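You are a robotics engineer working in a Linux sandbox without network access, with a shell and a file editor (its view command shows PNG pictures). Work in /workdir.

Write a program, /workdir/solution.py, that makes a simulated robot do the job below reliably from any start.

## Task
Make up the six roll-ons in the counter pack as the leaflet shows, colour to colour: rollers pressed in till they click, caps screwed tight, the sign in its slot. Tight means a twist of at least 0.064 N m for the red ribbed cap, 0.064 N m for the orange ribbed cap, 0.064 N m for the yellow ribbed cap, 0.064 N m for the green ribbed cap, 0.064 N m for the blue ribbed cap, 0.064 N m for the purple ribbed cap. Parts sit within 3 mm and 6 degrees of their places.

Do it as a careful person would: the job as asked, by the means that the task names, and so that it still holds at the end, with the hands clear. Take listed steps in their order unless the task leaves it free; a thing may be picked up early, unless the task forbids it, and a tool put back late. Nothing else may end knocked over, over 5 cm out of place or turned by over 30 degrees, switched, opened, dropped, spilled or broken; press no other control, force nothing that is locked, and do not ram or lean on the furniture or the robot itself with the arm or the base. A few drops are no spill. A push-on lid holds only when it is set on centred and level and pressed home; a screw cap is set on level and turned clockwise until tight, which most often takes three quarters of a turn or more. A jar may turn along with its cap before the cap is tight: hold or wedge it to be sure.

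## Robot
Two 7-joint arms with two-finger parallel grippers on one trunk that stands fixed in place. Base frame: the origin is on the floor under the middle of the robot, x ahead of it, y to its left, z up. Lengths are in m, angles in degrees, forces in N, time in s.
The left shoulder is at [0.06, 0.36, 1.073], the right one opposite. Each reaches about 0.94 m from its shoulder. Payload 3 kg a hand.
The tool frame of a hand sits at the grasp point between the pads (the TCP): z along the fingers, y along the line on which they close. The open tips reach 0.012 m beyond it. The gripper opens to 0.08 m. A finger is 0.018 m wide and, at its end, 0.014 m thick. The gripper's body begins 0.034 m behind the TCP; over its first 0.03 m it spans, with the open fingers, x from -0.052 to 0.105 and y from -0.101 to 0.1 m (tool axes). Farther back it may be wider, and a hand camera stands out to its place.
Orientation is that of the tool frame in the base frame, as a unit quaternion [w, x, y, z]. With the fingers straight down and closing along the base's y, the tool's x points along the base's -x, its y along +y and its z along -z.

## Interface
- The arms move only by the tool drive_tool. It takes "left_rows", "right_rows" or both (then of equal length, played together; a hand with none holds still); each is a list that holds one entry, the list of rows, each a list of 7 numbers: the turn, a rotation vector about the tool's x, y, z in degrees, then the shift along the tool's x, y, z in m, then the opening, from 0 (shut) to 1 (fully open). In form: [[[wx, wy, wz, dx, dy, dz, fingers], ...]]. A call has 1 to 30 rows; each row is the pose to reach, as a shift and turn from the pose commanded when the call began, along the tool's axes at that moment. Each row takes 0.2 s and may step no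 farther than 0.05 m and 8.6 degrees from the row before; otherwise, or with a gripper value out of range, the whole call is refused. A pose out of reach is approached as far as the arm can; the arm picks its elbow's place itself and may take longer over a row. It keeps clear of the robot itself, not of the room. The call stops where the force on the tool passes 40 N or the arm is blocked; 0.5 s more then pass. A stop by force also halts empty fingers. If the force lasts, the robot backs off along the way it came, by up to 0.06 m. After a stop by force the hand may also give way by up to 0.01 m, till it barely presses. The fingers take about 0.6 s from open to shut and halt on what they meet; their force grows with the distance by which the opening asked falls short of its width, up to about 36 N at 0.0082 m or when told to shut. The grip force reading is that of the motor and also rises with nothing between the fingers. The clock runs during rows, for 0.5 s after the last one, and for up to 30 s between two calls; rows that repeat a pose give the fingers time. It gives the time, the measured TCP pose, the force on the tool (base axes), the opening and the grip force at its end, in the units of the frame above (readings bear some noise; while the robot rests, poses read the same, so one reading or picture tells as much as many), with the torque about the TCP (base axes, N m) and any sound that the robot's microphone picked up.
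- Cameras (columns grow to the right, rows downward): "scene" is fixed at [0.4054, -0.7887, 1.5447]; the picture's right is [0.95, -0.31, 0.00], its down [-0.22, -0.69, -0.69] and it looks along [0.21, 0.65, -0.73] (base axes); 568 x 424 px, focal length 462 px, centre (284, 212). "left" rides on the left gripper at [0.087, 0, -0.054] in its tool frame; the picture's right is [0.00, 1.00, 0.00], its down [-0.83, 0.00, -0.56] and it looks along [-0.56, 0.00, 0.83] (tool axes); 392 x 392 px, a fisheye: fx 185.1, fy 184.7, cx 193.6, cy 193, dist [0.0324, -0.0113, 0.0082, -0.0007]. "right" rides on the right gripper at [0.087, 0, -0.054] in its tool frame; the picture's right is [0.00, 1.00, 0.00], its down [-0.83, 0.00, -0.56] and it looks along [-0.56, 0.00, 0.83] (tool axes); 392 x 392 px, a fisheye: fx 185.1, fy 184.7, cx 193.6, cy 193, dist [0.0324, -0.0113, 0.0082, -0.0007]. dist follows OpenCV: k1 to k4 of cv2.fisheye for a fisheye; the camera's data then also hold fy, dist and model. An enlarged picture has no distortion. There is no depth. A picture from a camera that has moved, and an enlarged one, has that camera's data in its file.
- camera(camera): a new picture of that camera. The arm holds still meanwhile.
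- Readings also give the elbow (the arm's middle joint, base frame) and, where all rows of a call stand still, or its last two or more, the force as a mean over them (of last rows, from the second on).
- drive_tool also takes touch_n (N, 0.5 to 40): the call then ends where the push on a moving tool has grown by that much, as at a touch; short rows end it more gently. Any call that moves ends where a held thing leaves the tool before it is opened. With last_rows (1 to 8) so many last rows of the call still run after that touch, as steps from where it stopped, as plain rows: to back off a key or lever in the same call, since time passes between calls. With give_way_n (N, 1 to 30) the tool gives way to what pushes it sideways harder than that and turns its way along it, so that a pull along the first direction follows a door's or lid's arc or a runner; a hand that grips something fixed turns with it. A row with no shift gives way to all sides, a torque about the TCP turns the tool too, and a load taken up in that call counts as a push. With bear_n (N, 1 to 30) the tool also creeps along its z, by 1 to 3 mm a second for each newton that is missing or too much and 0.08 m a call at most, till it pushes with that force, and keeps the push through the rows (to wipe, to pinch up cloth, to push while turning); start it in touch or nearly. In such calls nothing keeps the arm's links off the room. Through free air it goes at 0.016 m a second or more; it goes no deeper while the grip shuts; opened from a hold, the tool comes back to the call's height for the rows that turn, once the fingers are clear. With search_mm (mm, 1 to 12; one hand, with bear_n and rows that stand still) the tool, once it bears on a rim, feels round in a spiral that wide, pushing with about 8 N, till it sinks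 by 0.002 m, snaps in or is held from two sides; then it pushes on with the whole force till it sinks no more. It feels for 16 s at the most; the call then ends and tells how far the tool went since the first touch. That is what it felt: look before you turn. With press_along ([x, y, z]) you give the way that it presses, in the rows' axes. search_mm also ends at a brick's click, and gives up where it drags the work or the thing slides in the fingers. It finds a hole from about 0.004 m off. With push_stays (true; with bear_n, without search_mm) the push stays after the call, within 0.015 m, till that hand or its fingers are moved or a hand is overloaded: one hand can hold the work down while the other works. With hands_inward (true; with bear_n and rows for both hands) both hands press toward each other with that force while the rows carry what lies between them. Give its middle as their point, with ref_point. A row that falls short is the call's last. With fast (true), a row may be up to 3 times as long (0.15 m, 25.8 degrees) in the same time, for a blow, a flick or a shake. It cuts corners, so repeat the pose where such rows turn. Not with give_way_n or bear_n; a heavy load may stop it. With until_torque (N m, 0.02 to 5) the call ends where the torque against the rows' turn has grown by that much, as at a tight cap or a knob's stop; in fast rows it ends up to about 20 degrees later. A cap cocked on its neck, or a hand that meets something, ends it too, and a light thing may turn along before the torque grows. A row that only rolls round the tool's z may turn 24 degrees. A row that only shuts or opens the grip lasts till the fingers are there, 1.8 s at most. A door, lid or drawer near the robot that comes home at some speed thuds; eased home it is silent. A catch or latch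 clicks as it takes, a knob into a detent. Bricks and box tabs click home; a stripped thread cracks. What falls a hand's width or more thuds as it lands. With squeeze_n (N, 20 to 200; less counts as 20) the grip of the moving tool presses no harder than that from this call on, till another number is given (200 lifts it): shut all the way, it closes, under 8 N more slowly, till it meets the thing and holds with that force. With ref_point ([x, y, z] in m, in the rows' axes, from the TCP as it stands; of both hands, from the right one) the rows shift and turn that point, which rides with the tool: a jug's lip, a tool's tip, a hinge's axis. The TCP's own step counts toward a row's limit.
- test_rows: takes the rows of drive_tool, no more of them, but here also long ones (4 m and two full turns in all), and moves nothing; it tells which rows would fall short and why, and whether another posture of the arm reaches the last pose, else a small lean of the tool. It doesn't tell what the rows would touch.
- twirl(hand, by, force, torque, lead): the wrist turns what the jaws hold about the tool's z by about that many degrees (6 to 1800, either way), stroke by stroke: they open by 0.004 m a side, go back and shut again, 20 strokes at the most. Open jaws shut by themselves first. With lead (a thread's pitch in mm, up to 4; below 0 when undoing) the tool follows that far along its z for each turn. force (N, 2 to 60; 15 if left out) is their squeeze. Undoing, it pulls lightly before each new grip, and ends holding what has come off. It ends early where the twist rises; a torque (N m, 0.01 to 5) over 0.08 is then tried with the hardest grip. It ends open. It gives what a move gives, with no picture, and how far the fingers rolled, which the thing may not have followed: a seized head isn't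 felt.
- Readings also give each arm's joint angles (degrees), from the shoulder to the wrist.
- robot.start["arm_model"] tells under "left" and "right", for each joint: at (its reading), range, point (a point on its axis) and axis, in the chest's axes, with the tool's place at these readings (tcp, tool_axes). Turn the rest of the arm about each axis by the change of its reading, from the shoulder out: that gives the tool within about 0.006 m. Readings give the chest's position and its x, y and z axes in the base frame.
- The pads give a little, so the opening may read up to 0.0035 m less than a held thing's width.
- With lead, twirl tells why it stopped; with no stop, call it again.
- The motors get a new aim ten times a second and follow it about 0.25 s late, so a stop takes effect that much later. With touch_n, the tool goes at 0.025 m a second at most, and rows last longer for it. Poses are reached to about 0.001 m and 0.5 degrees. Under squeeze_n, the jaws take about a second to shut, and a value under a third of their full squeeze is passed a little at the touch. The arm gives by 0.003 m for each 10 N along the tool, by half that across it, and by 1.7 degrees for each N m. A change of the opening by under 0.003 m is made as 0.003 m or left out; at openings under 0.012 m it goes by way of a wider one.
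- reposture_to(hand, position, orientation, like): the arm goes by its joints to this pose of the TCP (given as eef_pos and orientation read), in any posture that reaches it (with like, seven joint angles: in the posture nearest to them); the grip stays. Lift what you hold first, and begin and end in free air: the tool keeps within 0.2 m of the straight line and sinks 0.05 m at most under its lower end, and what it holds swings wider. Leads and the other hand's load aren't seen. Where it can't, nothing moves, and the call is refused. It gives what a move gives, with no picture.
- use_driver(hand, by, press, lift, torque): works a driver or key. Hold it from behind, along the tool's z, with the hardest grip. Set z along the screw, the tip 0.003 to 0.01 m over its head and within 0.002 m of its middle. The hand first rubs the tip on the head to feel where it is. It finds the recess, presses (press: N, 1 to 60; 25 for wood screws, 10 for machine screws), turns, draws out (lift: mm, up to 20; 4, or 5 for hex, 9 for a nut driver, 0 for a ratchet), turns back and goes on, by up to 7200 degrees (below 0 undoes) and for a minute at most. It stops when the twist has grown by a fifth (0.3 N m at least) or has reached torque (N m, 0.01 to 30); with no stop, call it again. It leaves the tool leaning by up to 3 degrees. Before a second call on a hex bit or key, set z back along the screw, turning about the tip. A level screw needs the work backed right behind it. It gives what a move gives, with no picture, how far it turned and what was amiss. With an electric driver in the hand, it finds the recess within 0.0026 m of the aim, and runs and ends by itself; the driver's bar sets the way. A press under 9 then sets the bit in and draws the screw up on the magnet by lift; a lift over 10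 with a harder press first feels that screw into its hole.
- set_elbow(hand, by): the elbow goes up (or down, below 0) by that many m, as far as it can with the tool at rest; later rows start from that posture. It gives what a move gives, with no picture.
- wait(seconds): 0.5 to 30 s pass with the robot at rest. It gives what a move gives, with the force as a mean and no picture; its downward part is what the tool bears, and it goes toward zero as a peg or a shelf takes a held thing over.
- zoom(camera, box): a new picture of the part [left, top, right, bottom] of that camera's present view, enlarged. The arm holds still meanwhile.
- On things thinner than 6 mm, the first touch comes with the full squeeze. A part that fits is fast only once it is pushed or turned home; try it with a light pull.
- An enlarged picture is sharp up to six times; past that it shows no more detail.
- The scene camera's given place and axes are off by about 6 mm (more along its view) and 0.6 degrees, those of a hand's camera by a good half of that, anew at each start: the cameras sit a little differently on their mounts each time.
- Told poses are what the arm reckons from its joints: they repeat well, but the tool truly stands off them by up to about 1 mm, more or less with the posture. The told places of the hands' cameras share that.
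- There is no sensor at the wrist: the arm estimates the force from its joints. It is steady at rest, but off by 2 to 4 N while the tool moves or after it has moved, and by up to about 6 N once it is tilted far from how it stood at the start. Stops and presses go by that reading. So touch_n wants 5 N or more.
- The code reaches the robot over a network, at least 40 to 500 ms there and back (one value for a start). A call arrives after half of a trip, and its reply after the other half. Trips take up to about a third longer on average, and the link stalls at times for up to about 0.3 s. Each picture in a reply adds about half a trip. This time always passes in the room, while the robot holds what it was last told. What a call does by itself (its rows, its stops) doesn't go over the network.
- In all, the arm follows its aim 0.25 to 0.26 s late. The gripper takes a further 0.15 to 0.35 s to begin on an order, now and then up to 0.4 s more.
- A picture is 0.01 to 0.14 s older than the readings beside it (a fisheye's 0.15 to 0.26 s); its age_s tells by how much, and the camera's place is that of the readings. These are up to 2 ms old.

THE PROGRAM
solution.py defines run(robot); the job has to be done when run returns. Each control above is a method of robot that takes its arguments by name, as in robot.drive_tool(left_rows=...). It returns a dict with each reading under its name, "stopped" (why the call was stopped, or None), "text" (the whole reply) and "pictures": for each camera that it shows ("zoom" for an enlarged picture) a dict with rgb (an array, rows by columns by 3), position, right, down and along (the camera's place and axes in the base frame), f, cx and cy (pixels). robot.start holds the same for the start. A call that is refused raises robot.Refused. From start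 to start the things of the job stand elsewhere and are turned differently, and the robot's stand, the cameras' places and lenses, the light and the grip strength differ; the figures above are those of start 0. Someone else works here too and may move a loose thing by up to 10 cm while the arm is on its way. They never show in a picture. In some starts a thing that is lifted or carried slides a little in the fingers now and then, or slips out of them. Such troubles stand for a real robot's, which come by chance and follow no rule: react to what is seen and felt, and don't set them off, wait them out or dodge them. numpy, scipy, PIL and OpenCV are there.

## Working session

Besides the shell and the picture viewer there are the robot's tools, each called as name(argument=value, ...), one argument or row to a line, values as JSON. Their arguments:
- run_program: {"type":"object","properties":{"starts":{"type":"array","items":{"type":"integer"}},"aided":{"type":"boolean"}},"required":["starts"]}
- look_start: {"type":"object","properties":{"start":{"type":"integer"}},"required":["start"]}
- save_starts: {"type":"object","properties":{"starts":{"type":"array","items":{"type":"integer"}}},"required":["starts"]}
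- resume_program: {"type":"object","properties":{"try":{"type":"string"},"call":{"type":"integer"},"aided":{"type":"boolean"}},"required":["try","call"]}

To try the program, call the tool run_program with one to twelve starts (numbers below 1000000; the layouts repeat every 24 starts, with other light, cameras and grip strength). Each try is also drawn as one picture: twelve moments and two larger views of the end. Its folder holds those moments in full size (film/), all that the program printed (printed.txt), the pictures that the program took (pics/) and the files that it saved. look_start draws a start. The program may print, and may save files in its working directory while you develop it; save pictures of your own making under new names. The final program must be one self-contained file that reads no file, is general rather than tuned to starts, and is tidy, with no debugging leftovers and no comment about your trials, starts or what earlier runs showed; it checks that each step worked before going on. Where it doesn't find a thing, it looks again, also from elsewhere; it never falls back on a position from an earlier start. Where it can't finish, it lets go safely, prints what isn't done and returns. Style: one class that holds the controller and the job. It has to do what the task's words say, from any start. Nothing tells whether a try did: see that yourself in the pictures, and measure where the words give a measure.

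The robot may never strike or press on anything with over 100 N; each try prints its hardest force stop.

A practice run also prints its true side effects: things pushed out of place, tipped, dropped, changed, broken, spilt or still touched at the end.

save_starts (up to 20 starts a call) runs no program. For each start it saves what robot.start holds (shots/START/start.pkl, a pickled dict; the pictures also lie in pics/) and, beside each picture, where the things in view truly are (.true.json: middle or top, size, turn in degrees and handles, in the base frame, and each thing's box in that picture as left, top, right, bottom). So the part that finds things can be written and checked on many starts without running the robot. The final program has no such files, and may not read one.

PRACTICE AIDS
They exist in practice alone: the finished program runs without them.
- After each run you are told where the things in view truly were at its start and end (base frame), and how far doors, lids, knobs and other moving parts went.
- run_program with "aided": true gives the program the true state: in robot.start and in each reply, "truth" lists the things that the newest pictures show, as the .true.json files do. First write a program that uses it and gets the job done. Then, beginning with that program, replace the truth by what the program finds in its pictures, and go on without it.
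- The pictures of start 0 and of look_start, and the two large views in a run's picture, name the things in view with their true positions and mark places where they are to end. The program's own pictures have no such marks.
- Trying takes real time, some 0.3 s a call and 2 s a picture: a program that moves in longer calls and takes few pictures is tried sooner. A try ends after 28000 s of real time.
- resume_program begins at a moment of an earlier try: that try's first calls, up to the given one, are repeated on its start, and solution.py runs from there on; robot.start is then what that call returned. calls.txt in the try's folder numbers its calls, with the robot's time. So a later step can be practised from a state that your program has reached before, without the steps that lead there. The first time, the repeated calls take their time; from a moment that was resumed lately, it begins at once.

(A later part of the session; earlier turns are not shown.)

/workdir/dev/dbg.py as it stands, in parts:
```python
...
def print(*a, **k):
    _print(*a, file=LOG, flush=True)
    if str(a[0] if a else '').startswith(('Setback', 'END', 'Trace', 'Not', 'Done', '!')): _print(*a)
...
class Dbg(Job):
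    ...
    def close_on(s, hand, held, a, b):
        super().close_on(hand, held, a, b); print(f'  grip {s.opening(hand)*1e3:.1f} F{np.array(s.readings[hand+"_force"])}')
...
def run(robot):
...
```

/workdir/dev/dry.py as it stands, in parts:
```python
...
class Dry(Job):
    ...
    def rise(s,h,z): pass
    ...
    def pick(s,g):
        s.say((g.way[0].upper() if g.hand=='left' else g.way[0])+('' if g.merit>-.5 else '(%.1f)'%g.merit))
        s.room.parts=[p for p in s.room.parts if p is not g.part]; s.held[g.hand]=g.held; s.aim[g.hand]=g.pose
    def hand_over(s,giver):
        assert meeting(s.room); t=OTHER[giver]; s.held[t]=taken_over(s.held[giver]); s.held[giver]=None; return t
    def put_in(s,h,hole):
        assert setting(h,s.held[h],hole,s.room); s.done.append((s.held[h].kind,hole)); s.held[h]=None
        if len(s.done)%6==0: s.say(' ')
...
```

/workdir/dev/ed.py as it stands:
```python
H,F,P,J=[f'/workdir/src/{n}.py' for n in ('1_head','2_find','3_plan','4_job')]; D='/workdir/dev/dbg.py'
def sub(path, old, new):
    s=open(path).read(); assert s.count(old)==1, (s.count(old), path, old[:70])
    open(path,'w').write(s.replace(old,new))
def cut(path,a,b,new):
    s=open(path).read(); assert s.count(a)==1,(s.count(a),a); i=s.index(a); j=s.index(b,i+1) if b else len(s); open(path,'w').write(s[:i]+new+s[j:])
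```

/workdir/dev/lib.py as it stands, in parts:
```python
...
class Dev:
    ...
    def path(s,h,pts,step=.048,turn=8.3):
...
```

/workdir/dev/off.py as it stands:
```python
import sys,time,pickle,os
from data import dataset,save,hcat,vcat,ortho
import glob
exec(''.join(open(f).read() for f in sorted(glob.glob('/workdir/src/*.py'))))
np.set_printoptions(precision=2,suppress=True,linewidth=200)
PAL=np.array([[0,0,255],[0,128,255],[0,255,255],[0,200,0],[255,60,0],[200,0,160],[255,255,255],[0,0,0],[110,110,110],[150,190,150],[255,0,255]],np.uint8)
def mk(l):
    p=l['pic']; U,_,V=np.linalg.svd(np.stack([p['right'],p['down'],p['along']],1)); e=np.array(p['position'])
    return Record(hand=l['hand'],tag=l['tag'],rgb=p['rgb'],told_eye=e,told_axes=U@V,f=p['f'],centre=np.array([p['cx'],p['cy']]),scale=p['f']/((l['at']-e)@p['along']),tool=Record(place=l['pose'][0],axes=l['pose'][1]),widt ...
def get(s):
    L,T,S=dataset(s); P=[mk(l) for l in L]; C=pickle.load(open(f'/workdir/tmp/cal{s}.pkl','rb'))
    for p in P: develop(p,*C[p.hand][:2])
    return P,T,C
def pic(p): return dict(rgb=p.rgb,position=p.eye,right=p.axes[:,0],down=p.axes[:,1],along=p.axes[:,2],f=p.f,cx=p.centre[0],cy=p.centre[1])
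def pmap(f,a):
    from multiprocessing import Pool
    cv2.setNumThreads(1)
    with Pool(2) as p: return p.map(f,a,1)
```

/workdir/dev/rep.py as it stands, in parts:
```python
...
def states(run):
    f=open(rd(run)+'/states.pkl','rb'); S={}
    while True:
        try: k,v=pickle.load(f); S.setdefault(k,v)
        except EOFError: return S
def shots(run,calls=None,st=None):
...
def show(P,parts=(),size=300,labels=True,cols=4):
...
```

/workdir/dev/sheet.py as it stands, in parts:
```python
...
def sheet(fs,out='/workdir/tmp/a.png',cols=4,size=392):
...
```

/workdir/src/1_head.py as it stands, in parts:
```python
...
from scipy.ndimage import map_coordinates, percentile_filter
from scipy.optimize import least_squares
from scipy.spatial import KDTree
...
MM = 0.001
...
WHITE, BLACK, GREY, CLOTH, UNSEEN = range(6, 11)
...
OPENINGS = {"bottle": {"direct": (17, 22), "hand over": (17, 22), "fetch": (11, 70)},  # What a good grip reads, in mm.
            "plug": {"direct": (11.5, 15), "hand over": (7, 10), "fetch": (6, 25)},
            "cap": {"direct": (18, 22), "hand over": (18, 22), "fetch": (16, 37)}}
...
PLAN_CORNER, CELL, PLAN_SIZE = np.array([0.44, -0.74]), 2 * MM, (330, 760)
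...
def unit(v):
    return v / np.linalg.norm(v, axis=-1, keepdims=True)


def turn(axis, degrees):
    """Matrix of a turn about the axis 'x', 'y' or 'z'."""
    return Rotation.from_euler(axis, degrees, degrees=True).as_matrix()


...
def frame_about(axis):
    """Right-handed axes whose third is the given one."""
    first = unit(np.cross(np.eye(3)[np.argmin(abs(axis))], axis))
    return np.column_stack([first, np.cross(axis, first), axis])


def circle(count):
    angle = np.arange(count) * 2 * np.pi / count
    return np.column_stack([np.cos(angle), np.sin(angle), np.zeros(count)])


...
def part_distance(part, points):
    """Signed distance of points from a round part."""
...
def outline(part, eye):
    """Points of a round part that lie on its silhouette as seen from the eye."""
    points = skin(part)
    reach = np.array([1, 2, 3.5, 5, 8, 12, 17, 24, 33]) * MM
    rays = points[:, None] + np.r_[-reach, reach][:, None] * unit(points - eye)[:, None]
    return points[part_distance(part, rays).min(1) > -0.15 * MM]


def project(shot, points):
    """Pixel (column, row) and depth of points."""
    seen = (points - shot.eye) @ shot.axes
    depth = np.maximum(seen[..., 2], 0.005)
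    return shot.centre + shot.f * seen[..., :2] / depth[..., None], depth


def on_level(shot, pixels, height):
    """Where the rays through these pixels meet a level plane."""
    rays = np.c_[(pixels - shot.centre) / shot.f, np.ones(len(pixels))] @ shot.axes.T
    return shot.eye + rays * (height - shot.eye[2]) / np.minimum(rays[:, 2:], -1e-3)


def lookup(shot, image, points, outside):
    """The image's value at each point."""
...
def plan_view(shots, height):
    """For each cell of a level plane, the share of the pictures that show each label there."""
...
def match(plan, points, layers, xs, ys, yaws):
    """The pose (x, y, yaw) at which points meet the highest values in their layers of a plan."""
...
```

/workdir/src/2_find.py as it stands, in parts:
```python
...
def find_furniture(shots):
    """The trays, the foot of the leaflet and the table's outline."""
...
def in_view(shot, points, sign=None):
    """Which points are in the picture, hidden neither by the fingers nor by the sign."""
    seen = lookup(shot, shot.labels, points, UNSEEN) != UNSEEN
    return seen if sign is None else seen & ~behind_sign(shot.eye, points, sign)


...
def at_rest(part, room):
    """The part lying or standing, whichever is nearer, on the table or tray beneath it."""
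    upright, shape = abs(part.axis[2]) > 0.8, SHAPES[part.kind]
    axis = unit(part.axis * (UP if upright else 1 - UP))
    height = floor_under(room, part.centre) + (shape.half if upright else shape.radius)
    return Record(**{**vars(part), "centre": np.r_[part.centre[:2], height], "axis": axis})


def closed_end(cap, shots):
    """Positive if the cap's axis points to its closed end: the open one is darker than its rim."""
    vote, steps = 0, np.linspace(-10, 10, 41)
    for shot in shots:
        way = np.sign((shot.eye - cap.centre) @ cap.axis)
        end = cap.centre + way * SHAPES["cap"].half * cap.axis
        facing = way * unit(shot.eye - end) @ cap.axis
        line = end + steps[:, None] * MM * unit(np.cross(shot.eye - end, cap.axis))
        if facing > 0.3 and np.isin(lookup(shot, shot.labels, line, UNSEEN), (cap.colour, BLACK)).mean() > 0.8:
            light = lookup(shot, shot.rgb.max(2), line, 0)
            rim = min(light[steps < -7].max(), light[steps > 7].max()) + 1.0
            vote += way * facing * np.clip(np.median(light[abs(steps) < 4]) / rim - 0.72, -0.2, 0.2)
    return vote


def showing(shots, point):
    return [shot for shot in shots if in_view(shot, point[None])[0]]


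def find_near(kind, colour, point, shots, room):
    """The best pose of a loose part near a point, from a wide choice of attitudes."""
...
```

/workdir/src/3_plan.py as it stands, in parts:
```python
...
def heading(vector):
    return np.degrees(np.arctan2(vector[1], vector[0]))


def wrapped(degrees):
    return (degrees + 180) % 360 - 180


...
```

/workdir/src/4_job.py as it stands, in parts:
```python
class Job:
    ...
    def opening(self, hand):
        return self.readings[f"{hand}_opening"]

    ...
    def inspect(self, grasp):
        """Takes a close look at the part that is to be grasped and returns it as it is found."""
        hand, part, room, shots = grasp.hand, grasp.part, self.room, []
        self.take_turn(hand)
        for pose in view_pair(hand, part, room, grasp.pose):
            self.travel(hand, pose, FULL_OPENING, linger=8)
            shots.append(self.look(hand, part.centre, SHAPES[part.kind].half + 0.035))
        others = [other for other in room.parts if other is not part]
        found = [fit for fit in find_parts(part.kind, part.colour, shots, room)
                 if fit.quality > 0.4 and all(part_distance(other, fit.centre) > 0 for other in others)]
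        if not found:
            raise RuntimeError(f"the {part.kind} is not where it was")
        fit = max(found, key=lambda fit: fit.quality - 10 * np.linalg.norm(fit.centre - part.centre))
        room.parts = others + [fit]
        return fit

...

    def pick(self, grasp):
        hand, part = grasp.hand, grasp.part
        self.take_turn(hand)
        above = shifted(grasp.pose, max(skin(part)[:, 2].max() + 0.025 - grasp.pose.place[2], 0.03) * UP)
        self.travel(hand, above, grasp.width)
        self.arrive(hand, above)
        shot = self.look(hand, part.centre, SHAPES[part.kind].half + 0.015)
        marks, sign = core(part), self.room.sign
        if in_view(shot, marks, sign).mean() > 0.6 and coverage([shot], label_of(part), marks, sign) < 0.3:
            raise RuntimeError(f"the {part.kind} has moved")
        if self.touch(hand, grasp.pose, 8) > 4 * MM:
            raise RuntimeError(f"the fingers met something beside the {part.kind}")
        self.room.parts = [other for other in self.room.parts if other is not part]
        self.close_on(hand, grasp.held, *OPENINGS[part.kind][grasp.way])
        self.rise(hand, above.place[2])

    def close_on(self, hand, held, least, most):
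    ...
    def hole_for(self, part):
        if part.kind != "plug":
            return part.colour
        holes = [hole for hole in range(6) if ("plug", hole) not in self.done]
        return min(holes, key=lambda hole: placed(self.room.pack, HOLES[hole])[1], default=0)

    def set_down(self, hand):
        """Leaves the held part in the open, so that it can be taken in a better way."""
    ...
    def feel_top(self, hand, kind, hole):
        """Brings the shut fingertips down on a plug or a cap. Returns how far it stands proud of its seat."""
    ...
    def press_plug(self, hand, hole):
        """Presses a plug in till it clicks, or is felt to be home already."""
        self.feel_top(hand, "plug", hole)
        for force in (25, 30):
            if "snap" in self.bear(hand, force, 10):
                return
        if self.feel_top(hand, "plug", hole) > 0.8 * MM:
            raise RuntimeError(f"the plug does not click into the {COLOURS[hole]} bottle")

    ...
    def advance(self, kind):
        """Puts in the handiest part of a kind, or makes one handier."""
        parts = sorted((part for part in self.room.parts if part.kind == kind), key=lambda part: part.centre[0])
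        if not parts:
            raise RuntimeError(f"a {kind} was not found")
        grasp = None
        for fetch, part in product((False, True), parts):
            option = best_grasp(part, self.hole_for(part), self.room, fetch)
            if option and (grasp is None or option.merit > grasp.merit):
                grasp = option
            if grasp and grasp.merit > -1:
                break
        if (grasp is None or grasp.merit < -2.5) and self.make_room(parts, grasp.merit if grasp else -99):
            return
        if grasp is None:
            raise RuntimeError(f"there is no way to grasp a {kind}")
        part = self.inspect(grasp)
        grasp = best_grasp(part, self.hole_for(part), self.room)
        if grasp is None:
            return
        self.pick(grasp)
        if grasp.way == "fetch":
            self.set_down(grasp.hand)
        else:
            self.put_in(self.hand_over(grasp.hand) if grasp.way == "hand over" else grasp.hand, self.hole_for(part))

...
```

```bash
cd /workdir && f(){ grep -v presence runs/043_start$1/log.txt | grep -m1 -B$3 -A$4 "$2" | cut -c1-150 | sed 's/ c[0-9]* q[-0-9,]*//'; echo; }; f 13 "does not go in" 25 0 | grep -v "went since\|bear \["; grep -h -B3 "search at" runs/043_start*/log.txt | grep -o "HELD.*" | cut -c6-60 | paste -sd';' | fold -w 200
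```

```text
*[843 t1708] advance cap
  INSP cap q0.90 vote -0.01 err [ 0.8  0.3 -0.5] tilt 90 (est 90)
[850 t1723] pick right hand over m1.0 cap2 [ 662.2 -496.3  750.5] yaw56 lean0
  touch [856] short 0.8 z 754.0 F[-0.5 -1.   0.7]
  grip 19.6 F[-0.5 -0.8  0.8]
*[858 t1740] hand_over right
  touch [866] short 0.4 z 874.0 F[1.4 0.9 0.2]
  grip 19.8 F[ 0.4 -0.1 -0.1]
  clings [870] False true y 0.4
*[875 t1775] put_in left 2
  sight pack err [-0. -0.] -0.3 moved [ 0.2 -0. ] 0.0 HELD cap [ 0.1 -0.4 -0.5] tilt 180 (est 0)
  touch [881] short 25.0 z 852.0 F[ 1.8 -1.7  0.9]
  touch [884] short 24.7 z 851.7 F[ 0.3 -1.   0.9]
  sight pack err [0.1 0. ] -0.3 moved [-0.1 -0.1] -0.0 HELD cap [ 0.  -0.1 -0.4] tilt 179 (est 0)
  touch [891] short 24.9 z 851.9 F[ 0.8 -1.   0.7]
  touch [894] short 24.9 z 851.9 F[ 1.8 -0.4  0.6]
  sight pack err [ 0.1 -0. ] -0.3 moved [-0.   0.1] 0.0 HELD cap [-0.5  0.2 -0.1] tilt 179 (est 0)
  touch [901] short 25.1 z 852.1 F[ 0.6 -0.1  1.9]
  touch [904] short 25.0 z 852.0 F[ 2.5 -0.1  1.6]
Setback: the cap does not go in.

bottle [-0.   0.6 -0.9] tilt 1 (est 0);bottle [-0.  -0.2  0.1] tilt 1 (est 0);bottle [-0.8  0.5  0.1] tilt 1 (est 0);bottle [-0.2 -0.6  0.5] tilt 1 (est 0);bottle [ 0.  -0.5 -0. ] tilt 0 (est 0);bottl
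e [ 0.1 -0.4 -0.4] tilt 1 (est 0);cap [ 0.1 -0.4 -0.5] tilt 180 (est 0);cap [ 0.  -0.1 -0.4] tilt 179 (est 0);cap [-0.5  0.2 -0.1] tilt 179 (est 0);plug [ 1.5 -0.1 -2.1] tilt 3 (est 0);bottle [-1.  -0
.4  0.6] tilt 1 (est 0);bottle [ 0.5 -0.1  0.2] tilt 1 (est 0);bottle [-1.  -0.3 -0.1] tilt 1 (est 0);bottle [-0.4  0.1  1. ] tilt 0 (est 0);bottle [ 0.5  0.  -0.4] tilt 1 (est 0);bottle [0.2 0.5 0.5]
 tilt 1 (est 0);bottle [ 1.1  0.1 -0.6] tilt 1 (est 0);bottle [-1.2 -0.1  0.3] tilt 1 (est 0);bottle [ 0.8 -0.6  1.2] tilt 2 (est 0);plug [-0.7  0.8 -0.6] tilt 1 (est 0);plug [-1.8  0.1 -0.4] tilt 4 (
est 0)
```

```bash
cd /workdir && cat dev/rep.py; grep -h "INSP cap" runs/043_start*/log.txt runs/039_start*/log.txt | grep -o "vote [-0-9.]*" | awk '{print ($2<0?-$2:$2)}' | sort -n | paste -sd' ' | cut -c1-400
```

```text
"""offline replay helpers: state(run,call), shots(run,ids)"""
from off import *
import json
def rd(run): return glob.glob(f'/workdir/runs/{run}*')[0]
def states(run):
    f=open(rd(run)+'/states.pkl','rb'); S={}
    while True:
        try: k,v=pickle.load(f); S.setdefault(k,v)
        except EOFError: return S
def shots(run,calls=None,st=None):
    f=open(rd(run)+'/shots.pkl','rb'); L=[]; files=sorted(glob.glob(rd(run)+'/pics/*zoom.png'))
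    while True:
        try: L.append(pickle.load(f))
        except EOFError: break
    out=[]
    for (n,d,m,w,T),fn in zip(L,files[-len(L):]):
        if calls is None or n in calls:
            p=Record(**d); p.rgb=cv2.imread(fn)[:,:,::-1].copy(); p.n=n; p.truth=T
            develop(p,*((m,w) if st is None else (st['mount'][p.hand],st['white'][p.hand]))); out.append(p)
    return out
def show(P,parts=(),size=300,labels=True,cols=4):
    ims=[]
    for p in P:
        a=p.rgb[:,:,::-1].copy()
        for q in parts:
            for u in project(p,outline(q,p.eye) if hasattr(q,'kind') else q)[0]: cv2.circle(a,tuple(map(int,u)),1,(255,0,255),-1)
        cv2.putText(a,str(p.n),(2,14),0,.5,(255,255,0)); ims.append(a)
        if labels: ims.append(PAL[p.labels])
    from sheet import sheet; sheet(ims,cols=min(cols,len(ims)),size=size)
0.01 0.01 0.02 0.02 0.03 0.04 0.05 0.05 0.07 0.07 0.07 0.08 0.08 0.08 0.09 0.09 0.09 0.09 0.09 0.09 0.1 0.1 0.1 0.10 0.10 0.10 0.10 0.11 0.11 0.11 0.11 0.11 0.11 0.11 0.12 0.12 0.12 0.12 0.12 0.12 0.12 0.12 0.12 0.12 0.13 0.13 0.13 0.13 0.13 0.13 0.13 0.13 0.13 0.13 0.13 0.13 0.13 0.13 0.13 0.13 0.13 0.13 0.13 0.13 0.13 0.13 0.13 0.13 0.13 0.13 0.13 0.13 0.13 0.13 0.13 0.13 0.13 0.13 0.13 0.13 0.1
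```

```bash
cd /workdir/dev && cat > t22.py <<'E'
from rep import *
import re
# all cap inspections with weak votes
P=[];parts=[]
for f in sorted(glob.glob('/workdir/runs/043_*/log.txt')):
    L=open(f).read().split('\n'); run=f.split('/')[-2]
    for i,l in enumerate(L):
        m=re.search(r'INSP cap q([\d.]+) vote ([-\d.]+)',l)
        if m and abs(float(m[2]))<.045:
            n=int(re.match(r'\*?\[(\d+)',L[i+1])[1]); S=[p for p in shots(run,range(n-4,n+1))][-2:]; print(run,n,l[:50]); P+=S
show(P[:8],labels=False,size=250,cols=4)
E
python3 t22.py
```

```text
043_start13 850   INSP cap q0.90 vote -0.01 err [ 0.8  0.3 -0.5] t
043_start13 1526   INSP cap q0.98 vote 0.02 err None no truth
043_start3 1072   INSP cap q0.97 vote 0.01 err [-0.8  0.7  0.5] ti
043_start3 1243   INSP cap q0.90 vote -0.03 err [-0.8  0.4  1.2] t
043_start6 1369   INSP cap q0.95 vote 0.02 err [-0.4  0.6  0.5] ti
043_start8 774   INSP cap q0.92 vote 0.04 err [-0.3 -0.7 -0.5] ti
```

View /workdir/tmp/a.png

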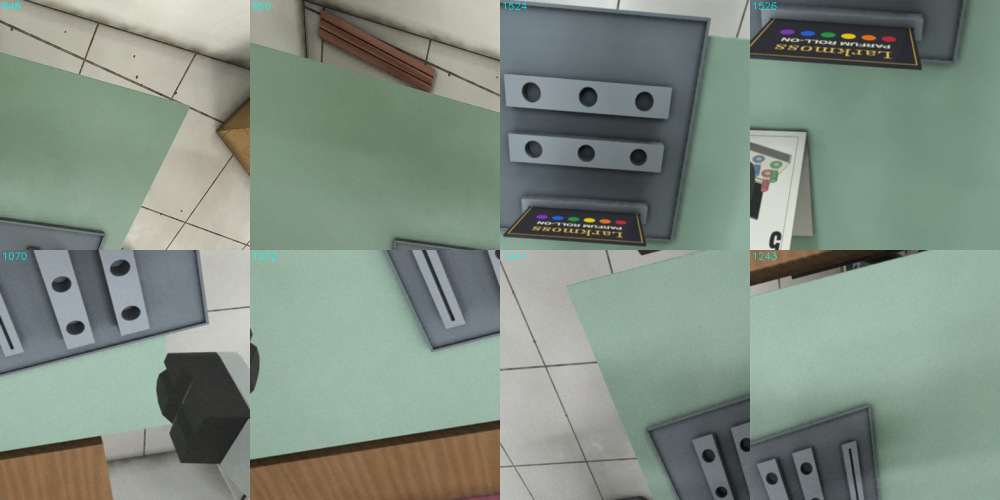

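```bash
cd /workdir/dev && sed -i "s|files=sorted(glob.glob(rd(run)+'/pics/\*zoom.png'))|files=sorted(glob.glob(rd(run)+'/pics/*zoom.png'),key=lambda f:int(f.split('/')[-1].split('_')[0]))|" rep.py && python3 t22.py >/dev/null
```

```text
(no output)
```

View /workdir/tmp/a.png

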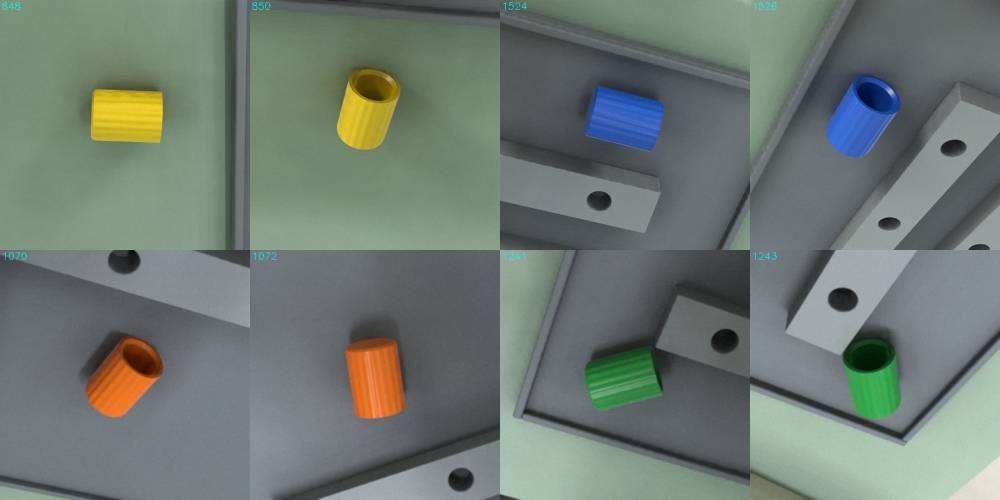

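```bash
cd /workdir/dev && export OMP_NUM_THREADS=1 OPENBLAS_NUM_THREADS=1; cat > insp.py <<'E'
"""collect all inspections of runs -> tmp/insp_RUN.pkl : (run, n, kind, colour, logline, shots, room)"""
from rep import *
import re
def one(f):
    L=open(f).read().split('\n'); run=f.split('/')[-2]; S=states(run); out=[]; want=[]
    for i,l in enumerate(L):
        m=re.match(r'\*\[(\d+) .*\] advance (\w+)',l)
        if not m: continue
        for j in range(i+1,min(i+4,len(L)-1)):
            if 'INSP' in L[j] or 'is not where it was' in L[j]:
                nx=next((x for x in L[j+1:] if re.match(r'\*?\[(\d+)',x)),None)
                if nx: want.append((int(m[1]),int(re.match(r'\*?\[(\d+)',nx)[1]),m[2],L[j],nx))
                break
            if L[j].startswith('*'): break
    ids={n for a,b,*_ in want for n in range(a+1,b+1)} if want else set()
    A=shots(run,ids)
    for a,b,kind,l,nx in want:
        P=[p for p in A if a<p.n<=b]
        for p in P: p.gaps={}
        if len(P)==2: out.append(Record(run=run,n=b,kind=kind,line=l,next=nx,shots=P,room=S[a]['room']))
    pickle.dump(out,open(f'/workdir/tmp/insp_{run}.pkl','wb')); return len(out)
def load(pat='0*'): return [r for f in sorted(glob.glob(f'/workdir/tmp/insp_{pat}.pkl')) for r in pickle.load(open(f,'rb'))]
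if __name__=='__main__': print(pmap(one,sorted(glob.glob(f'/workdir/runs/{sys.argv[1]}/log.txt'))))
E
python3 insp.py '043_*'; python3 insp.py '039_start[0126]'; cat > t23.py <<'E'
from insp import *
def feats(r):
    m=re.search(r'cap(\d) \[([^\]]*)',r.next)
    if not m: return []
    c=int(m[1]); pt=np.array(m[2].split(),float)/1e3; cap=find_near('cap',c,pt,r.shots,r.room); o=[]
    for shot in r.shots:
        way=np.sign((shot.eye-cap.centre)@cap.axis); end=cap.centre+way*.014*cap.axis; facing=way*unit(shot.eye-end)@cap.axis
        if facing<.3: continue
        B=frame_about(cap.axis); G=shot.rgb.max(2).astype(float)
        ring=lambda rad: lookup(shot,G,end+rad*MM*circle(24)@B.T,np.nan)
        inner=np.r_[ring(1.5),ring(3),ring(4.5)]; rim=ring(9)
        steps=np.linspace(-10,10,41); light=lookup(shot,G,end+steps[:,None]*MM*unit(np.cross(shot.eye-end,cap.axis)),0)
        old=np.median(light[abs(steps)<4])/(min(light[steps<-7].max(),light[steps>7].max())+1)
        o.append((way,facing,old,np.median(inner)/np.median(rim),np.percentile(inner,15)/np.median(rim),np.percentile(inner,15)/np.percentile(inner,85),c,r.run,r.n))
    return o
R=[r for r in load() if r.kind=='cap' and 'INSP cap' in r.line]
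O=[o for x in pmap(feats,R) for o in x]
for w in (1,-1):
    A=np.array([o[1:6] for o in O if o[0]==w]); print(w,len(A)); print(np.percentile(A,[0,3,10,50,90,97,100],axis=0).T)
for o in O:
    if (o[0]>0 and o[3]<.9) or (o[0]<0 and o[3]>.75): print(np.array(o[:7]),o[7:])
E
python3 t23.py
```

```text
[25, 1, 10, 12, 29, 29, 11, 31, 21, 29, 28, 17]
[25, 120, 29, 44]
1 28
[[0.46 0.53 0.6  0.65 0.76 0.88 0.93]
 [0.74 0.86 0.95 1.02 1.13 1.55 1.8 ]
 [0.64 0.9  0.97 1.01 1.07 1.1  1.13]
 [0.59 0.63 0.9  0.94 1.   1.02 1.04]
 [0.53 0.73 0.8  0.91 0.93 0.93 0.94]]
-1 67
[[0.41 0.58 0.65 0.67 0.68 0.68 0.86]
 [0.27 0.38 0.43 0.52 0.61 0.66 0.72]
 [0.3  0.4  0.44 0.56 0.67 0.75 0.85]
 [0.26 0.34 0.39 0.52 0.61 0.66 0.69]
 [0.59 0.64 0.68 0.77 0.86 0.88 0.91]]
[-1.    0.67  0.66  0.78  0.66  0.76  1.  ] ('039_start2', 887)
[1.   0.64 0.74 0.64 0.59 0.78 2.  ] ('043_start13', 850)
[-1.    0.64  0.55  0.75  0.69  0.81  1.  ] ('043_start13', 980)
[-1.    0.57  0.72  0.85  0.69  0.66  1.  ] ('043_start3', 1072)
```

```bash
cd /workdir && sed -i 's|/ rim - 0.72, -0.2, 0.2)|/ rim - 0.82, -0.2, 0.2)|' src/2_find.py; cd dev; export OMP_NUM_THREADS=1 OPENBLAS_NUM_THREADS=1; cat > t24.py <<'E'
from insp import *
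R=[r for r in load('043*') if r.kind=='plug' and ('not where' in r.line or r.run.endswith('t12'))]
P=[]
for r in R:
    T=[t for t in r.shots[-1].truth if 'plug' in t['name']]; p=r.shots[-1]
    mid=on_level(p,p.centre[None]*0+196,.753)[0]; t=min(T,key=lambda t:np.linalg.norm(t['centre']-mid))
    print(r.run,r.n,r.line[:45],'aim',mid,'truth',t['centre'],t['yaw'],t['tilt']); P+=r.shots
sel=[p for r in R for p in r.shots if r.n in [x.n for x in R if 'not where' in x.line]][:8]+[r for r in R if r.run.endswith('t12')][1].shots
show(sel,labels=True,size=190,cols=8)
E
python3 t24.py
```

```text
043_start12 346   INSP plug q0.70 vote 1.00 err [ 1.7  0.2 -0 aim [ 0.63 -0.17  0.75] truth [0.625, -0.176, 0.753] -78.0 90
043_start12 398   INSP plug q0.47 vote 1.00 err [ 0.1 -0.8 -0 aim [ 0.77 -0.22  0.75] truth [0.773, -0.227, 0.753] -22.0 90
043_start12 473   INSP plug q0.48 vote 1.00 err [ 0.6 -0.6 -0 aim [ 0.77 -0.22  0.75] truth [0.772, -0.226, 0.753] -22.0 90
043_start12 549   INSP plug q0.47 vote 1.00 err [ 1.3 -1.5 -0 aim [ 0.77 -0.22  0.75] truth [0.772, -0.226, 0.753] -25.0 90
043_start12 624   INSP plug q0.47 vote 1.00 err [ 0.8 -1.5 -0 aim [ 0.77 -0.22  0.75] truth [0.771, -0.225, 0.753] -27.0 90
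043_start12 700   INSP plug q0.48 vote 1.00 err [ 0.6 -2.  -0 aim [ 0.77 -0.21  0.75] truth [0.77, -0.224, 0.753] -30.0 90
043_start14 523 Setback: the plug is not where it was. aim [0.57 0.7  0.75] truth [0.615, -0.026, 0.747] 160.0 90
043_start17 257 Setback: the plug is not where it was. aim [0.51 0.74 0.75] truth [0.587, -0.07, 0.753] -14.0 90
043_start17 395 Setback: the plug is not where it was. aim [0.49 0.75 0.75] truth [0.587, -0.07, 0.753] -14.0 90
043_start5 544 Setback: the plug is not where it was. aim [0.51 0.75 0.75] truth [0.572, -0.025, 0.747] 36.0 90
```

View /workdir/tmp/a.png

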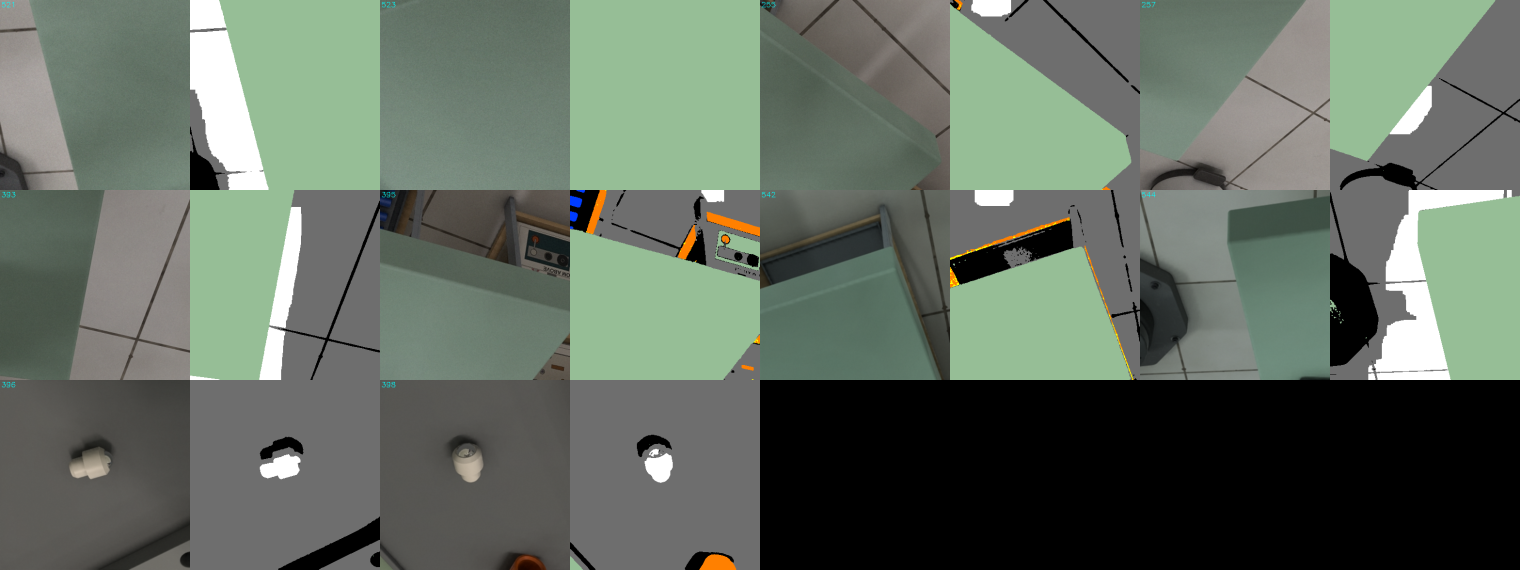

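```bash
cd /workdir/dev; export OMP_NUM_THREADS=1 OPENBLAS_NUM_THREADS=1; cat > t25.py <<'E'
from insp import *
from scipy.optimize import minimize
def contrast_fit(plug, shots, sign, blurs=(1.0,0.4)):
    part=Record(**vars(plug))
    for blur in blurs:
        views=[]
        for shot in shots:
            pts=outline(part,shot.eye); pts=pts[((pts-part.centre)@part.axis<7*MM)&in_view(shot,pts,sign)]
            off=pts-part.centre; al=off@part.axis
            grad=np.stack([part_distance(part,pts+.6*MM*e)-part_distance(part,pts-.6*MM*e) for e in np.eye(3)],1)
            ray=unit(pts-shot.eye); n=unit(grad-(grad*ray).sum(1,keepdims=True)*ray+1e-12)
            L=cv2.GaussianBlur(np.log(shot.rgb.mean(2)+10).astype(np.float32),(0,0),max(blur*MM*shot.scale*.6,.7))
            views.append((shot,L,np.stack([off-blur*MM*n,off+blur*MM*n])))
        def score(x):
            R=turn('z',np.degrees(x[2]/10)); v=[]
            for shot,L,pp in views:
                px=project(shot,part.centre+np.r_[x[:2],0]*MM+pp@R.T)[0]
                a=map_coordinates(L,np.moveaxis(px[...,::-1],-1,0)-.5,order=1,mode='nearest'); v.append(np.tanh((a[0]-a[1])/.35))
            return -np.concatenate(v).mean()
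        r=minimize(score,np.zeros(3),method='Nelder-Mead',options=dict(initial_simplex=np.vstack([np.zeros(3),np.eye(3)*blur]),xatol=.05,fatol=1e-3))
        part.centre=part.centre+np.r_[r.x[:2],0]*MM; part.axis=turn('z',np.degrees(r.x[2]/10))@part.axis; part.score=-r.fun
    return part
def one(r):
    m=re.search(r'plugNone \[([^\]]*)',r.next)
    if not m: return None
    pt=np.array(m[1].split(),float)/1e3; T=[t for t in r.shots[-1].truth if 'plug' in t['name'] and np.linalg.norm(t['centre']-pt)<.008 and abs(t['tilt']-90)<5]
    if not T: return None
    t=T[0]; p=find_near('plug',None,pt,r.shots,r.room)
    p=at_rest(p,r.room)
    if abs(p.axis[2])>.5: p.axis=np.array([1.,0,0]); p=at_rest(p,r.room)
    C=[contrast_fit(Record(**{**vars(p),'axis':turn('z',a)@p.axis}),r.shots,r.room.sign) for a in (0,180,60,120,240,300)]
    q=max(C,key=lambda c:c.score); other=max(c.score for c in C if c.axis@q.axis<.5)
    def e(p):
        d=(t['centre']-p.centre)*1e3; return [d@p.axis, np.cross(p.axis,d)[2], wrapped(heading(p.axis)-t['yaw']+OFF)]
    return e(p)+[p.quality]+e(q)+[q.score,q.score-other],r.run,r.n
OFF=0
if __name__=='__main__':
    R=[r for r in load() if r.kind=='plug' and 'INSP plug' in r.line and not (r.run=='039_start1' and r.n>700)]
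    O=[o for o in pmap(one,R) if o]; A=np.array([o[0] for o in O]); print(len(A)); print(np.percentile(A,[0,3,10,50,90,97,100],axis=0).T)
    pickle.dump(O,open('/workdir/tmp/t25.pkl','wb'))
    print(np.round(np.sort(A[:,6])).astype(int))
E
time python3 t25.py
```

```text
92
[[  -1.13   -0.7    -0.43    0.67    1.73    2.54    2.91]
 [  -1.98   -1.5    -1.03   -0.28    0.64    0.94    1.42]
 [-179.76 -179.15  -91.7   -88.37   91.91  179.08  179.77]
 [   0.46    0.47    0.53    0.65    0.76    0.83    0.86]
 [  -3.02   -1.95   -1.19   -0.03    0.92    1.65    2.16]
 [  -1.8    -1.6    -1.06   -0.11    0.7     1.19    1.42]
 [-179.46  -94.77  -93.17  -87.53   92.26  178.87  179.97]
 [   0.3     0.31    0.36    0.5     0.62    0.66    0.69]
 [   0.      0.01    0.02    0.1     0.2     0.25    0.32]]
[-179 -178  -95  -95  -94  -94  -93  -93  -93  -93  -93  -93  -93  -93  -92  -92  -92  -92  -91  -91  -91  -91  -91  -91  -91  -91  -91  -91  -91  -91  -90  -90  -90  -90  -90  -89  -89  -89  -89
  -89  -89  -89  -89  -88  -88  -88  -87  -87  -86  -86  -86  -85  -12   22   65   71   87   88   89   89   89   89   89   89   90   90   90   90   90   90   90   90   90   90   91   91   91   91
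   92   92   92   92   92   93   93  109  178  179  179  179  180  180]
real	0m18.159s
user	0m34.354s
sys	0m0.431s
```

```bash
cd /workdir/dev; export OMP_NUM_THREADS=1 OPENBLAS_NUM_THREADS=1; cat > t26.py <<'E'
from insp import *
O=pickle.load(open('/workdir/tmp/t25.pkl','rb')); R={(r.run,r.n):r for r in load() if r.kind=='plug'}
D=[o for o in O if abs(wrapped(o[0][2]-o[0][6]))>12]
print(len(D)); ims=[]
for o in D[:12]:
    r=R[o[1:]]; print(o[1][2:],o[2],np.array(o[0]))
    for p in r.shots:
        c=project(p,np.array(re.search(r'plugNone \[([^\]]*)',r.next)[1].split(),float)/1e3)[0].astype(int); h=int(.016*p.scale)
        a=p.rgb[c[1]-h:c[1]+h,c[0]-h:c[0]+h,::-1]; ims.append(cv2.resize(np.clip(a*(230/a.max()),0,255).astype(np.uint8),(150,150)))
from sheet import sheet; sheet(ims,cols=8,size=150)
E
python3 t26.py
```

```text
13
9_start6 344 [ -0.15   0.8   87.97   0.53  -0.3   -1.23 -92.22   0.36   0.09]
3_start12 398 [ -0.43  -0.68  74.61   0.46  -0.03   0.25 -92.93   0.53   0.14]
3_start12 473 [ -0.48  -0.6   78.95   0.46  -0.05   0.09 -92.28   0.57   0.16]
3_start12 549 [ -0.45  -1.98  78.16   0.47   0.15   1.18 -93.64   0.53   0.17]
3_start12 624 [ -0.63  -1.55  78.96   0.47   0.43   0.68 -92.58   0.54   0.18]
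3_start12 700 [ -1.13  -1.77  80.17   0.48   0.95   0.74 -92.27   0.54   0.15]
3_start14 944 [  0.58  -0.51 179.34   0.59  -1.88   1.22 -12.35   0.39   0.02]
3_start14 967 [  0.72   0.34 -90.57   0.63  -2.12   1.02  64.97   0.31   0.03]
3_start3 537 [ -1.01   0.92  68.59   0.57  -0.72  -0.91 -94.55   0.54   0.09]
3_start3 613 [   2.91   -0.47 -119.03    0.61   -0.97   -0.35  -93.46    0.51    0.06]
3_start3 633 [ -0.07  -0.4  -90.38   0.71  -1.2   -0.22 109.5    0.3    0.01]
3_start6 445 [  1.81   0.18 -88.42   0.63  -3.02  -0.24  71.36   0.43   0.04]
```

View /workdir/tmp/a.png

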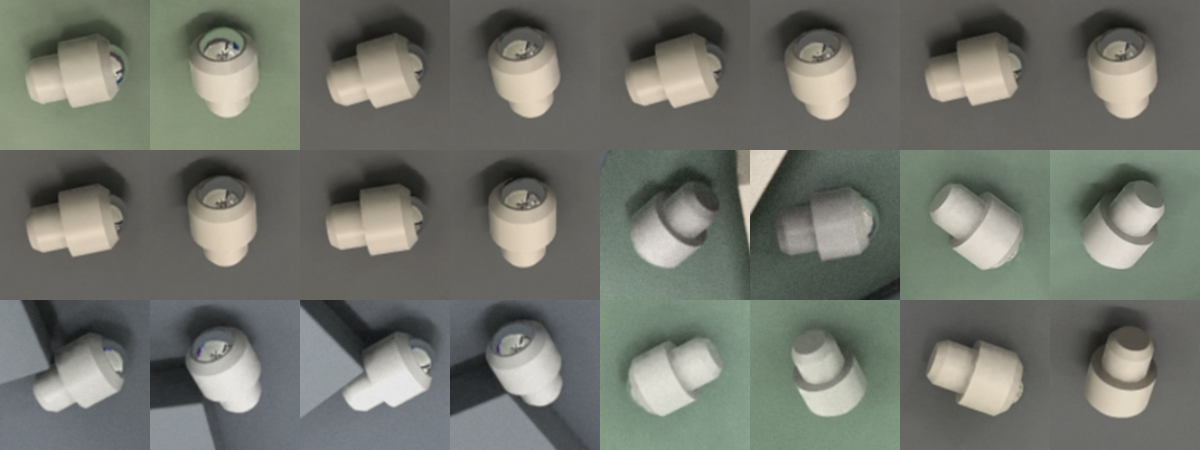

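```bash
cd /workdir/dev; export OMP_NUM_THREADS=1 OPENBLAS_NUM_THREADS=1; cat > t27.py <<'E'
from insp import *
from scipy.optimize import minimize
def contrast_fit(plug, shots, sign, V, blurs=(1.0,0.4)):
    part=Record(**vars(plug))
    for blur in blurs:
        views=[]
        for shot in shots:
            pts=outline(part,shot.eye); pts=pts[((pts-part.centre)@part.axis<V['top']*MM)&in_view(shot,pts,sign)]
            off=pts-part.centre
            grad=np.stack([part_distance(part,pts+.6*MM*e)-part_distance(part,pts-.6*MM*e) for e in np.eye(3)],1)
            ray=unit(pts-shot.eye); n=unit(grad-(grad*ray).sum(1,keepdims=True)*ray+1e-12)
            L=cv2.GaussianBlur(np.log(shot.rgb.astype(np.float32)+10),(0,0),max(blur*MM*shot.scale*.6,.7))
            views.append((shot,L,np.stack([off-blur*MM*n,off+blur*MM*n])))
        def score(x):
            R=turn('z',np.degrees(x[2]/10)); v=[]
            for shot,L,pp in views:
                px=project(shot,part.centre+np.r_[x[:2],0]*MM+pp@R.T)[0].astype(np.float32)-.5
                a=cv2.remap(L,px,None,cv2.INTER_LINEAR,borderMode=cv2.BORDER_REPLICATE); d=a[0]-a[1]; m=d.mean(1)
                c=np.hypot(np.maximum(m,-V['neg']*m),V['chroma']*np.linalg.norm(d-m[:,None],axis=1))
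                v.append(np.tanh(c/V['sat']))
            return -np.concatenate(v).mean()
        r=minimize(score,np.zeros(3),method='Nelder-Mead',options=dict(initial_simplex=np.vstack([np.zeros(3),np.eye(3)*blur]),xatol=.05,fatol=1e-3))
        part.centre=part.centre+np.r_[r.x[:2],0]*MM; part.axis=turn('z',np.degrees(r.x[2]/10))@part.axis; part.score=-r.fun
    return part
VS=[dict(top=t,neg=n,chroma=c,sat=s) for t,n,c,s in [(7,1,3,.35),(7,.5,3,.35),(9,.5,3,.35),(11,.5,3,.35),(9,.5,5,.25),(9,.5,3,.18),(9,1,3,.18)]]
def one(r):
    m=re.search(r'plugNone \[([^\]]*)',r.next)
    if not m: return None
    pt=np.array(m[1].split(),float)/1e3; T=[t for t in r.shots[-1].truth if 'plug' in t['name'] and np.linalg.norm(t['centre']-pt)<.008 and abs(t['tilt']-90)<5]
    if not T: return None
    t=T[0]; p=at_rest(find_near('plug',None,pt,r.shots,r.room),r.room); o=[]
    bad=r.run=='043_start12' and r.n>390 or (r.run,r.n)==('043_start3',537)
    for V in VS:
        C=[contrast_fit(Record(**{**vars(p),'axis':turn('z',a)@p.axis}),r.shots,r.room.sign,V) for a in (0,180,30,210,-30,150)]
        q=max(C,key=lambda c:c.score); right=lambda c:(c.axis@p.axis>0)!=bad
        d=(t['centre']-q.centre)*1e3
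        o.append([d@q.axis,np.cross(q.axis,d)[2],(heading(q.axis)-t['yaw']+45)%90-45,q.score,max(c.score for c in C if right(c))-max(c.score for c in C if not right(c))])
    return o,r.run,r.n
if __name__=='__main__':
    R=[r for r in load() if r.kind=='plug' and 'INSP plug' in r.line and not (r.run=='039_start1' and r.n>700)]
    O=[o for o in pmap(one,R) if o]; A=np.array([o[0] for o in O]); print(len(A))
    for k,V in enumerate(VS): print(V,'along',np.percentile(A[:,k,0],[0,10,50,90,100]),'ang',np.abs(A[:,k,2]).max().round(1),'score',np.percentile(A[:,k,3],[0,50]),'margin',np.sort(A[:,k,4])[[0,1,2,5,45]],[O[i][1:] for i in np.flatnonzero(A[:,k,4]<0)][:2])
E
time python3 t27.py
```

```text
92
{'top': 7, 'neg': 1, 'chroma': 3, 'sat': 0.35} along [-3.23 -1.31  0.01  0.88  2.22] ang 21.1 score [0.43 0.58] margin [-0.04 -0.04 -0.04 -0.02  0.1 ] [('039_start0', 558), ('039_start6', 344)]
{'top': 7, 'neg': 0.5, 'chroma': 3, 'sat': 0.35} along [-3.95 -0.99  0.05  0.89  2.23] ang 21.4 score [0.4  0.58] margin [-0.08 -0.02 -0.02 -0.01  0.1 ] [('039_start0', 558), ('039_start6', 344)]
{'top': 9, 'neg': 0.5, 'chroma': 3, 'sat': 0.35} along [-0.98 -0.27  0.49  1.51  2.47] ang 7.3 score [0.39 0.58] margin [-0.11  0.02  0.03  0.05  0.13] [('039_start6', 344)]
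{'top': 11, 'neg': 0.5, 'chroma': 3, 'sat': 0.35} along [-1.04 -0.21  0.6   1.7   2.79] ang 6.1 score [0.41 0.57] margin [-0.11  0.05  0.07  0.09  0.15] [('039_start6', 344)]
{'top': 9, 'neg': 0.5, 'chroma': 5, 'sat': 0.25} along [-0.95 -0.33  0.44  1.36  2.33] ang 6.1 score [0.57 0.75] margin [-0.16  0.03  0.04  0.09  0.17] [('039_start6', 344)]
{'top': 9, 'neg': 0.5, 'chroma': 3, 'sat': 0.18} along [-0.92 -0.35  0.42  1.38  2.37] ang 6.6 score [0.6  0.78] margin [-0.15  0.    0.05  0.08  0.17] [('039_start6', 344)]
{'top': 9, 'neg': 1, 'chroma': 3, 'sat': 0.18} along [-3.08 -0.34  0.4   1.42  2.35] ang 18.2 score [0.63 0.78] margin [-0.13 -0.01  0.04  0.05  0.14] [('039_start6', 344), ('043_start6', 445)]
real	0m50.142s
user	1m38.113s
sys	0m0.424s
```

```bash
cd /workdir && python3 - <<'E'
import sys; sys.path.insert(0,'/workdir/dev')
from ed import *
sub(F,'def showing(shots, point):','''def fit_contrast(part, shots, sign):
    """Slides and turns a pale part on its floor till its outline lies on edges, and rates these from 0 to 1."""
    part, slopes = Record(**vars(part)), 0.6 * MM * np.eye(3)[:, None]
    for blur in (MM, 0.4 * MM):
        views = []
        for shot in shots:
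            points = outline(part, shot.eye)
            points = points[in_view(shot, points, sign)]
            rays, outward = unit(points - shot.eye), (part_distance(part, points + slopes)
                                                      - part_distance(part, points - slopes)).T
            outward = unit(outward - (outward * rays).sum(1, keepdims=True) * rays + 1e-12)
            tones = cv2.GaussianBlur(np.log(shot.rgb.astype(np.float32) + 10), (0, 0), max(0.6 * blur * shot.scale, 0.7))
            views += [(shot, tones, points - part.centre + [[[-blur]], [[blur]]] * outward)] * (len(points) > 5)

        def moved(x, points):
            return part.centre + [x[0], x[1], 0] + points @ turn("z", x[2] * 6 / MM).T

        def dullness(x):
            steps = np.vstack([np.zeros((1, 3))] + [np.subtract(*cv2.remap(
                tones, project(shot, moved(x, pairs))[0].astype(np.float32) - 0.5, None, cv2.INTER_LINEAR))
                for shot, tones, pairs in views])
            light = steps.mean(1)
            tint = np.linalg.norm(steps - light[:, None], axis=1)
            return -np.tanh(np.hypot(np.maximum(light, -light / 2), 4 * tint) / 0.3).mean()

        found = minimize(dullness, np.zeros(3), method="Nelder-Mead",
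                         options={"initial_simplex": np.eye(4, 3, -1) * blur, "xatol": 0.05 * MM, "fatol": 1e-3})
        part.axis, part.centre = moved(found.x, part.axis) - moved(found.x, np.zeros(3)), moved(found.x, np.zeros(3))
        part.contrast = -found.fun
    return part


def refine_plug(plug, shots, room):
    """The plug's pose from edges, which its shaded side and its shiny ball also show."""
    starts = [plug] + [at_rest(Record(**{**vars(plug), "axis": axis}), room) for axis in circle(12)]
    return max((fit_contrast(start, shots, room.sign) for start in starts), key=lambda fit: fit.contrast)


def showing(shots, point):''')
sub(H,'import least_squares','import least_squares, minimize')
sub(J,'''        room.parts = others + [fit]
''','''        if fit.kind == "plug":
            fit = refine_plug(fit, shots, room)
        room.parts = others + [fit]
''')
sub(J,'''        self.close_on(hand, grasp.held, *OPENINGS[part.kind][grasp.way])
        self.rise(hand, above.place[2])
''','''        self.close_on(hand, grasp.held, *OPENINGS[part.kind]["fetch"])
        self.rise(hand, above.place[2])
        least, most = OPENINGS[part.kind][grasp.way]
        return grasp.way if least * MM < self.opening(hand) < most * MM else "fetch"
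''')
sub(J,'''    def pick(self, grasp):
''','''    def pick(self, grasp):
        """Takes a part. Returns the way that it is held: "fetch" if the grip is not the one that was meant."""
''')
sub(J,'''        self.pick(grasp)
        if grasp.way == "fetch":
            self.set_down(grasp.hand)
        else:
            self.put_in(self.hand_over(grasp.hand) if grasp.way == "hand over" else grasp.hand, self.hole_for(part))''','''        way = self.pick(grasp)
        if way == "fetch":
            self.set_down(grasp.hand)
        else:
            self.put_in(self.hand_over(grasp.hand) if way == "hand over" else grasp.hand, self.hole_for(part))''')
sub(J,'''        if self.feel_top(hand, "plug", hole) > 0.8 * MM:''','''        if self.feel_top(hand, "plug", hole) > 1.6 * MM:''')
sub('/workdir/dev/dry.py',"s.aim[g.hand]=g.pose\n","s.aim[g.hand]=g.pose; return g.way\n")
E
cd dev; export OMP_NUM_THREADS=1 OPENBLAS_NUM_THREADS=1; cat > t28.py <<'E'
from insp import *
def one(r):
    m=re.search(r'plugNone \[([^\]]*)',r.next)
    if not m: return None
    pt=np.array(m[1].split(),float)/1e3; T=[t for t in r.shots[-1].truth if 'plug' in t['name'] and np.linalg.norm(t['centre']-pt)<.008]
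    p=find_near('plug',None,pt,r.shots,r.room); q=refine_plug(p,r.shots,r.room); d=(T[0]['centre']-q.centre)*1e3 if T else np.full(3,np.nan)
    if p.axis@q.axis<.9: print(r.run,r.n,p.axis,q.axis,'q%.2f c%.2f'%(p.quality,q.contrast),d)
    return d@q.axis,np.cross(q.axis,d)[2],q.contrast
R=[r for r in load() if r.kind=='plug' and 'INSP plug' in r.line and not (r.run=='039_start1' and r.n>700)]
A=np.array([o for o in pmap(one,R) if o]); print(len(A),np.nanpercentile(A,[0,5,50,95,100],axis=0).T)
ims=[]
for s in (5,14,17,9):
    P=[p for p in shots(f'043_start{s}',range(0,62),states(f'043_start{s}')[min(k for k in states(f'043_start{s}') if k>80)])][:48]
    c=plan_view(P,.745)[...,CLOTH]; r=find_furniture(P); a=np.dstack([c*255]*3).astype(np.uint8); a[int((r.front-PLAN_CORNER[0])/CELL)]=(0,0,255); ims.append(a[::-1,::-1][::2,::2])
cv2.imwrite('/workdir/tmp/a.png',np.vstack([np.hstack(ims[:2]),np.hstack(ims[2:])]))
E
time python3 t28.py
```

```text
039_start6 344 [0.45 0.89 0.  ] [-0.49 -0.87  0.  ] q0.53 c0.55 [-1.08  0.54 -0.2 ]
043_start12 398 [0.61 0.79 0.  ] [-0.41 -0.91  0.  ] q0.46 c0.63 [ 0.09 -0.2  -0.2 ]
043_start12 549 [0.6 0.8 0. ] [-0.48 -0.88  0.  ] q0.47 c0.64 [ 0.76 -0.89 -0.2 ]
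043_start12 700 [0.64 0.77 0.  ] [-0.51 -0.86  0.  ] q0.48 c0.63 [-0.04 -1.38 -0.2 ]
043_start12 473 [0.55 0.84 0.  ] [-0.4  -0.92  0.  ] q0.46 c0.66 [ 0.12 -0.07 -0.2 ]
043_start12 624 [0.62 0.79 0.  ] [-0.48 -0.88  0.  ] q0.47 c0.63 [ 0.38 -0.78 -0.2 ]
043_start3 537 [0.16 0.99 0.  ] [ 0.17 -0.99  0.  ] q0.57 c0.66 [-0.9   0.48 -0.2 ]
127 [[-1.01 -0.43  0.51  1.82  2.79]
 [-1.69 -1.2  -0.13  1.03  1.68]
 [ 0.    0.55  0.65  0.75  0.8 ]]<string>:448: RuntimeWarning: invalid value encountered in scalar divide

real	0m37.637s
user	1m5.890s
sys	0m0.703s
```

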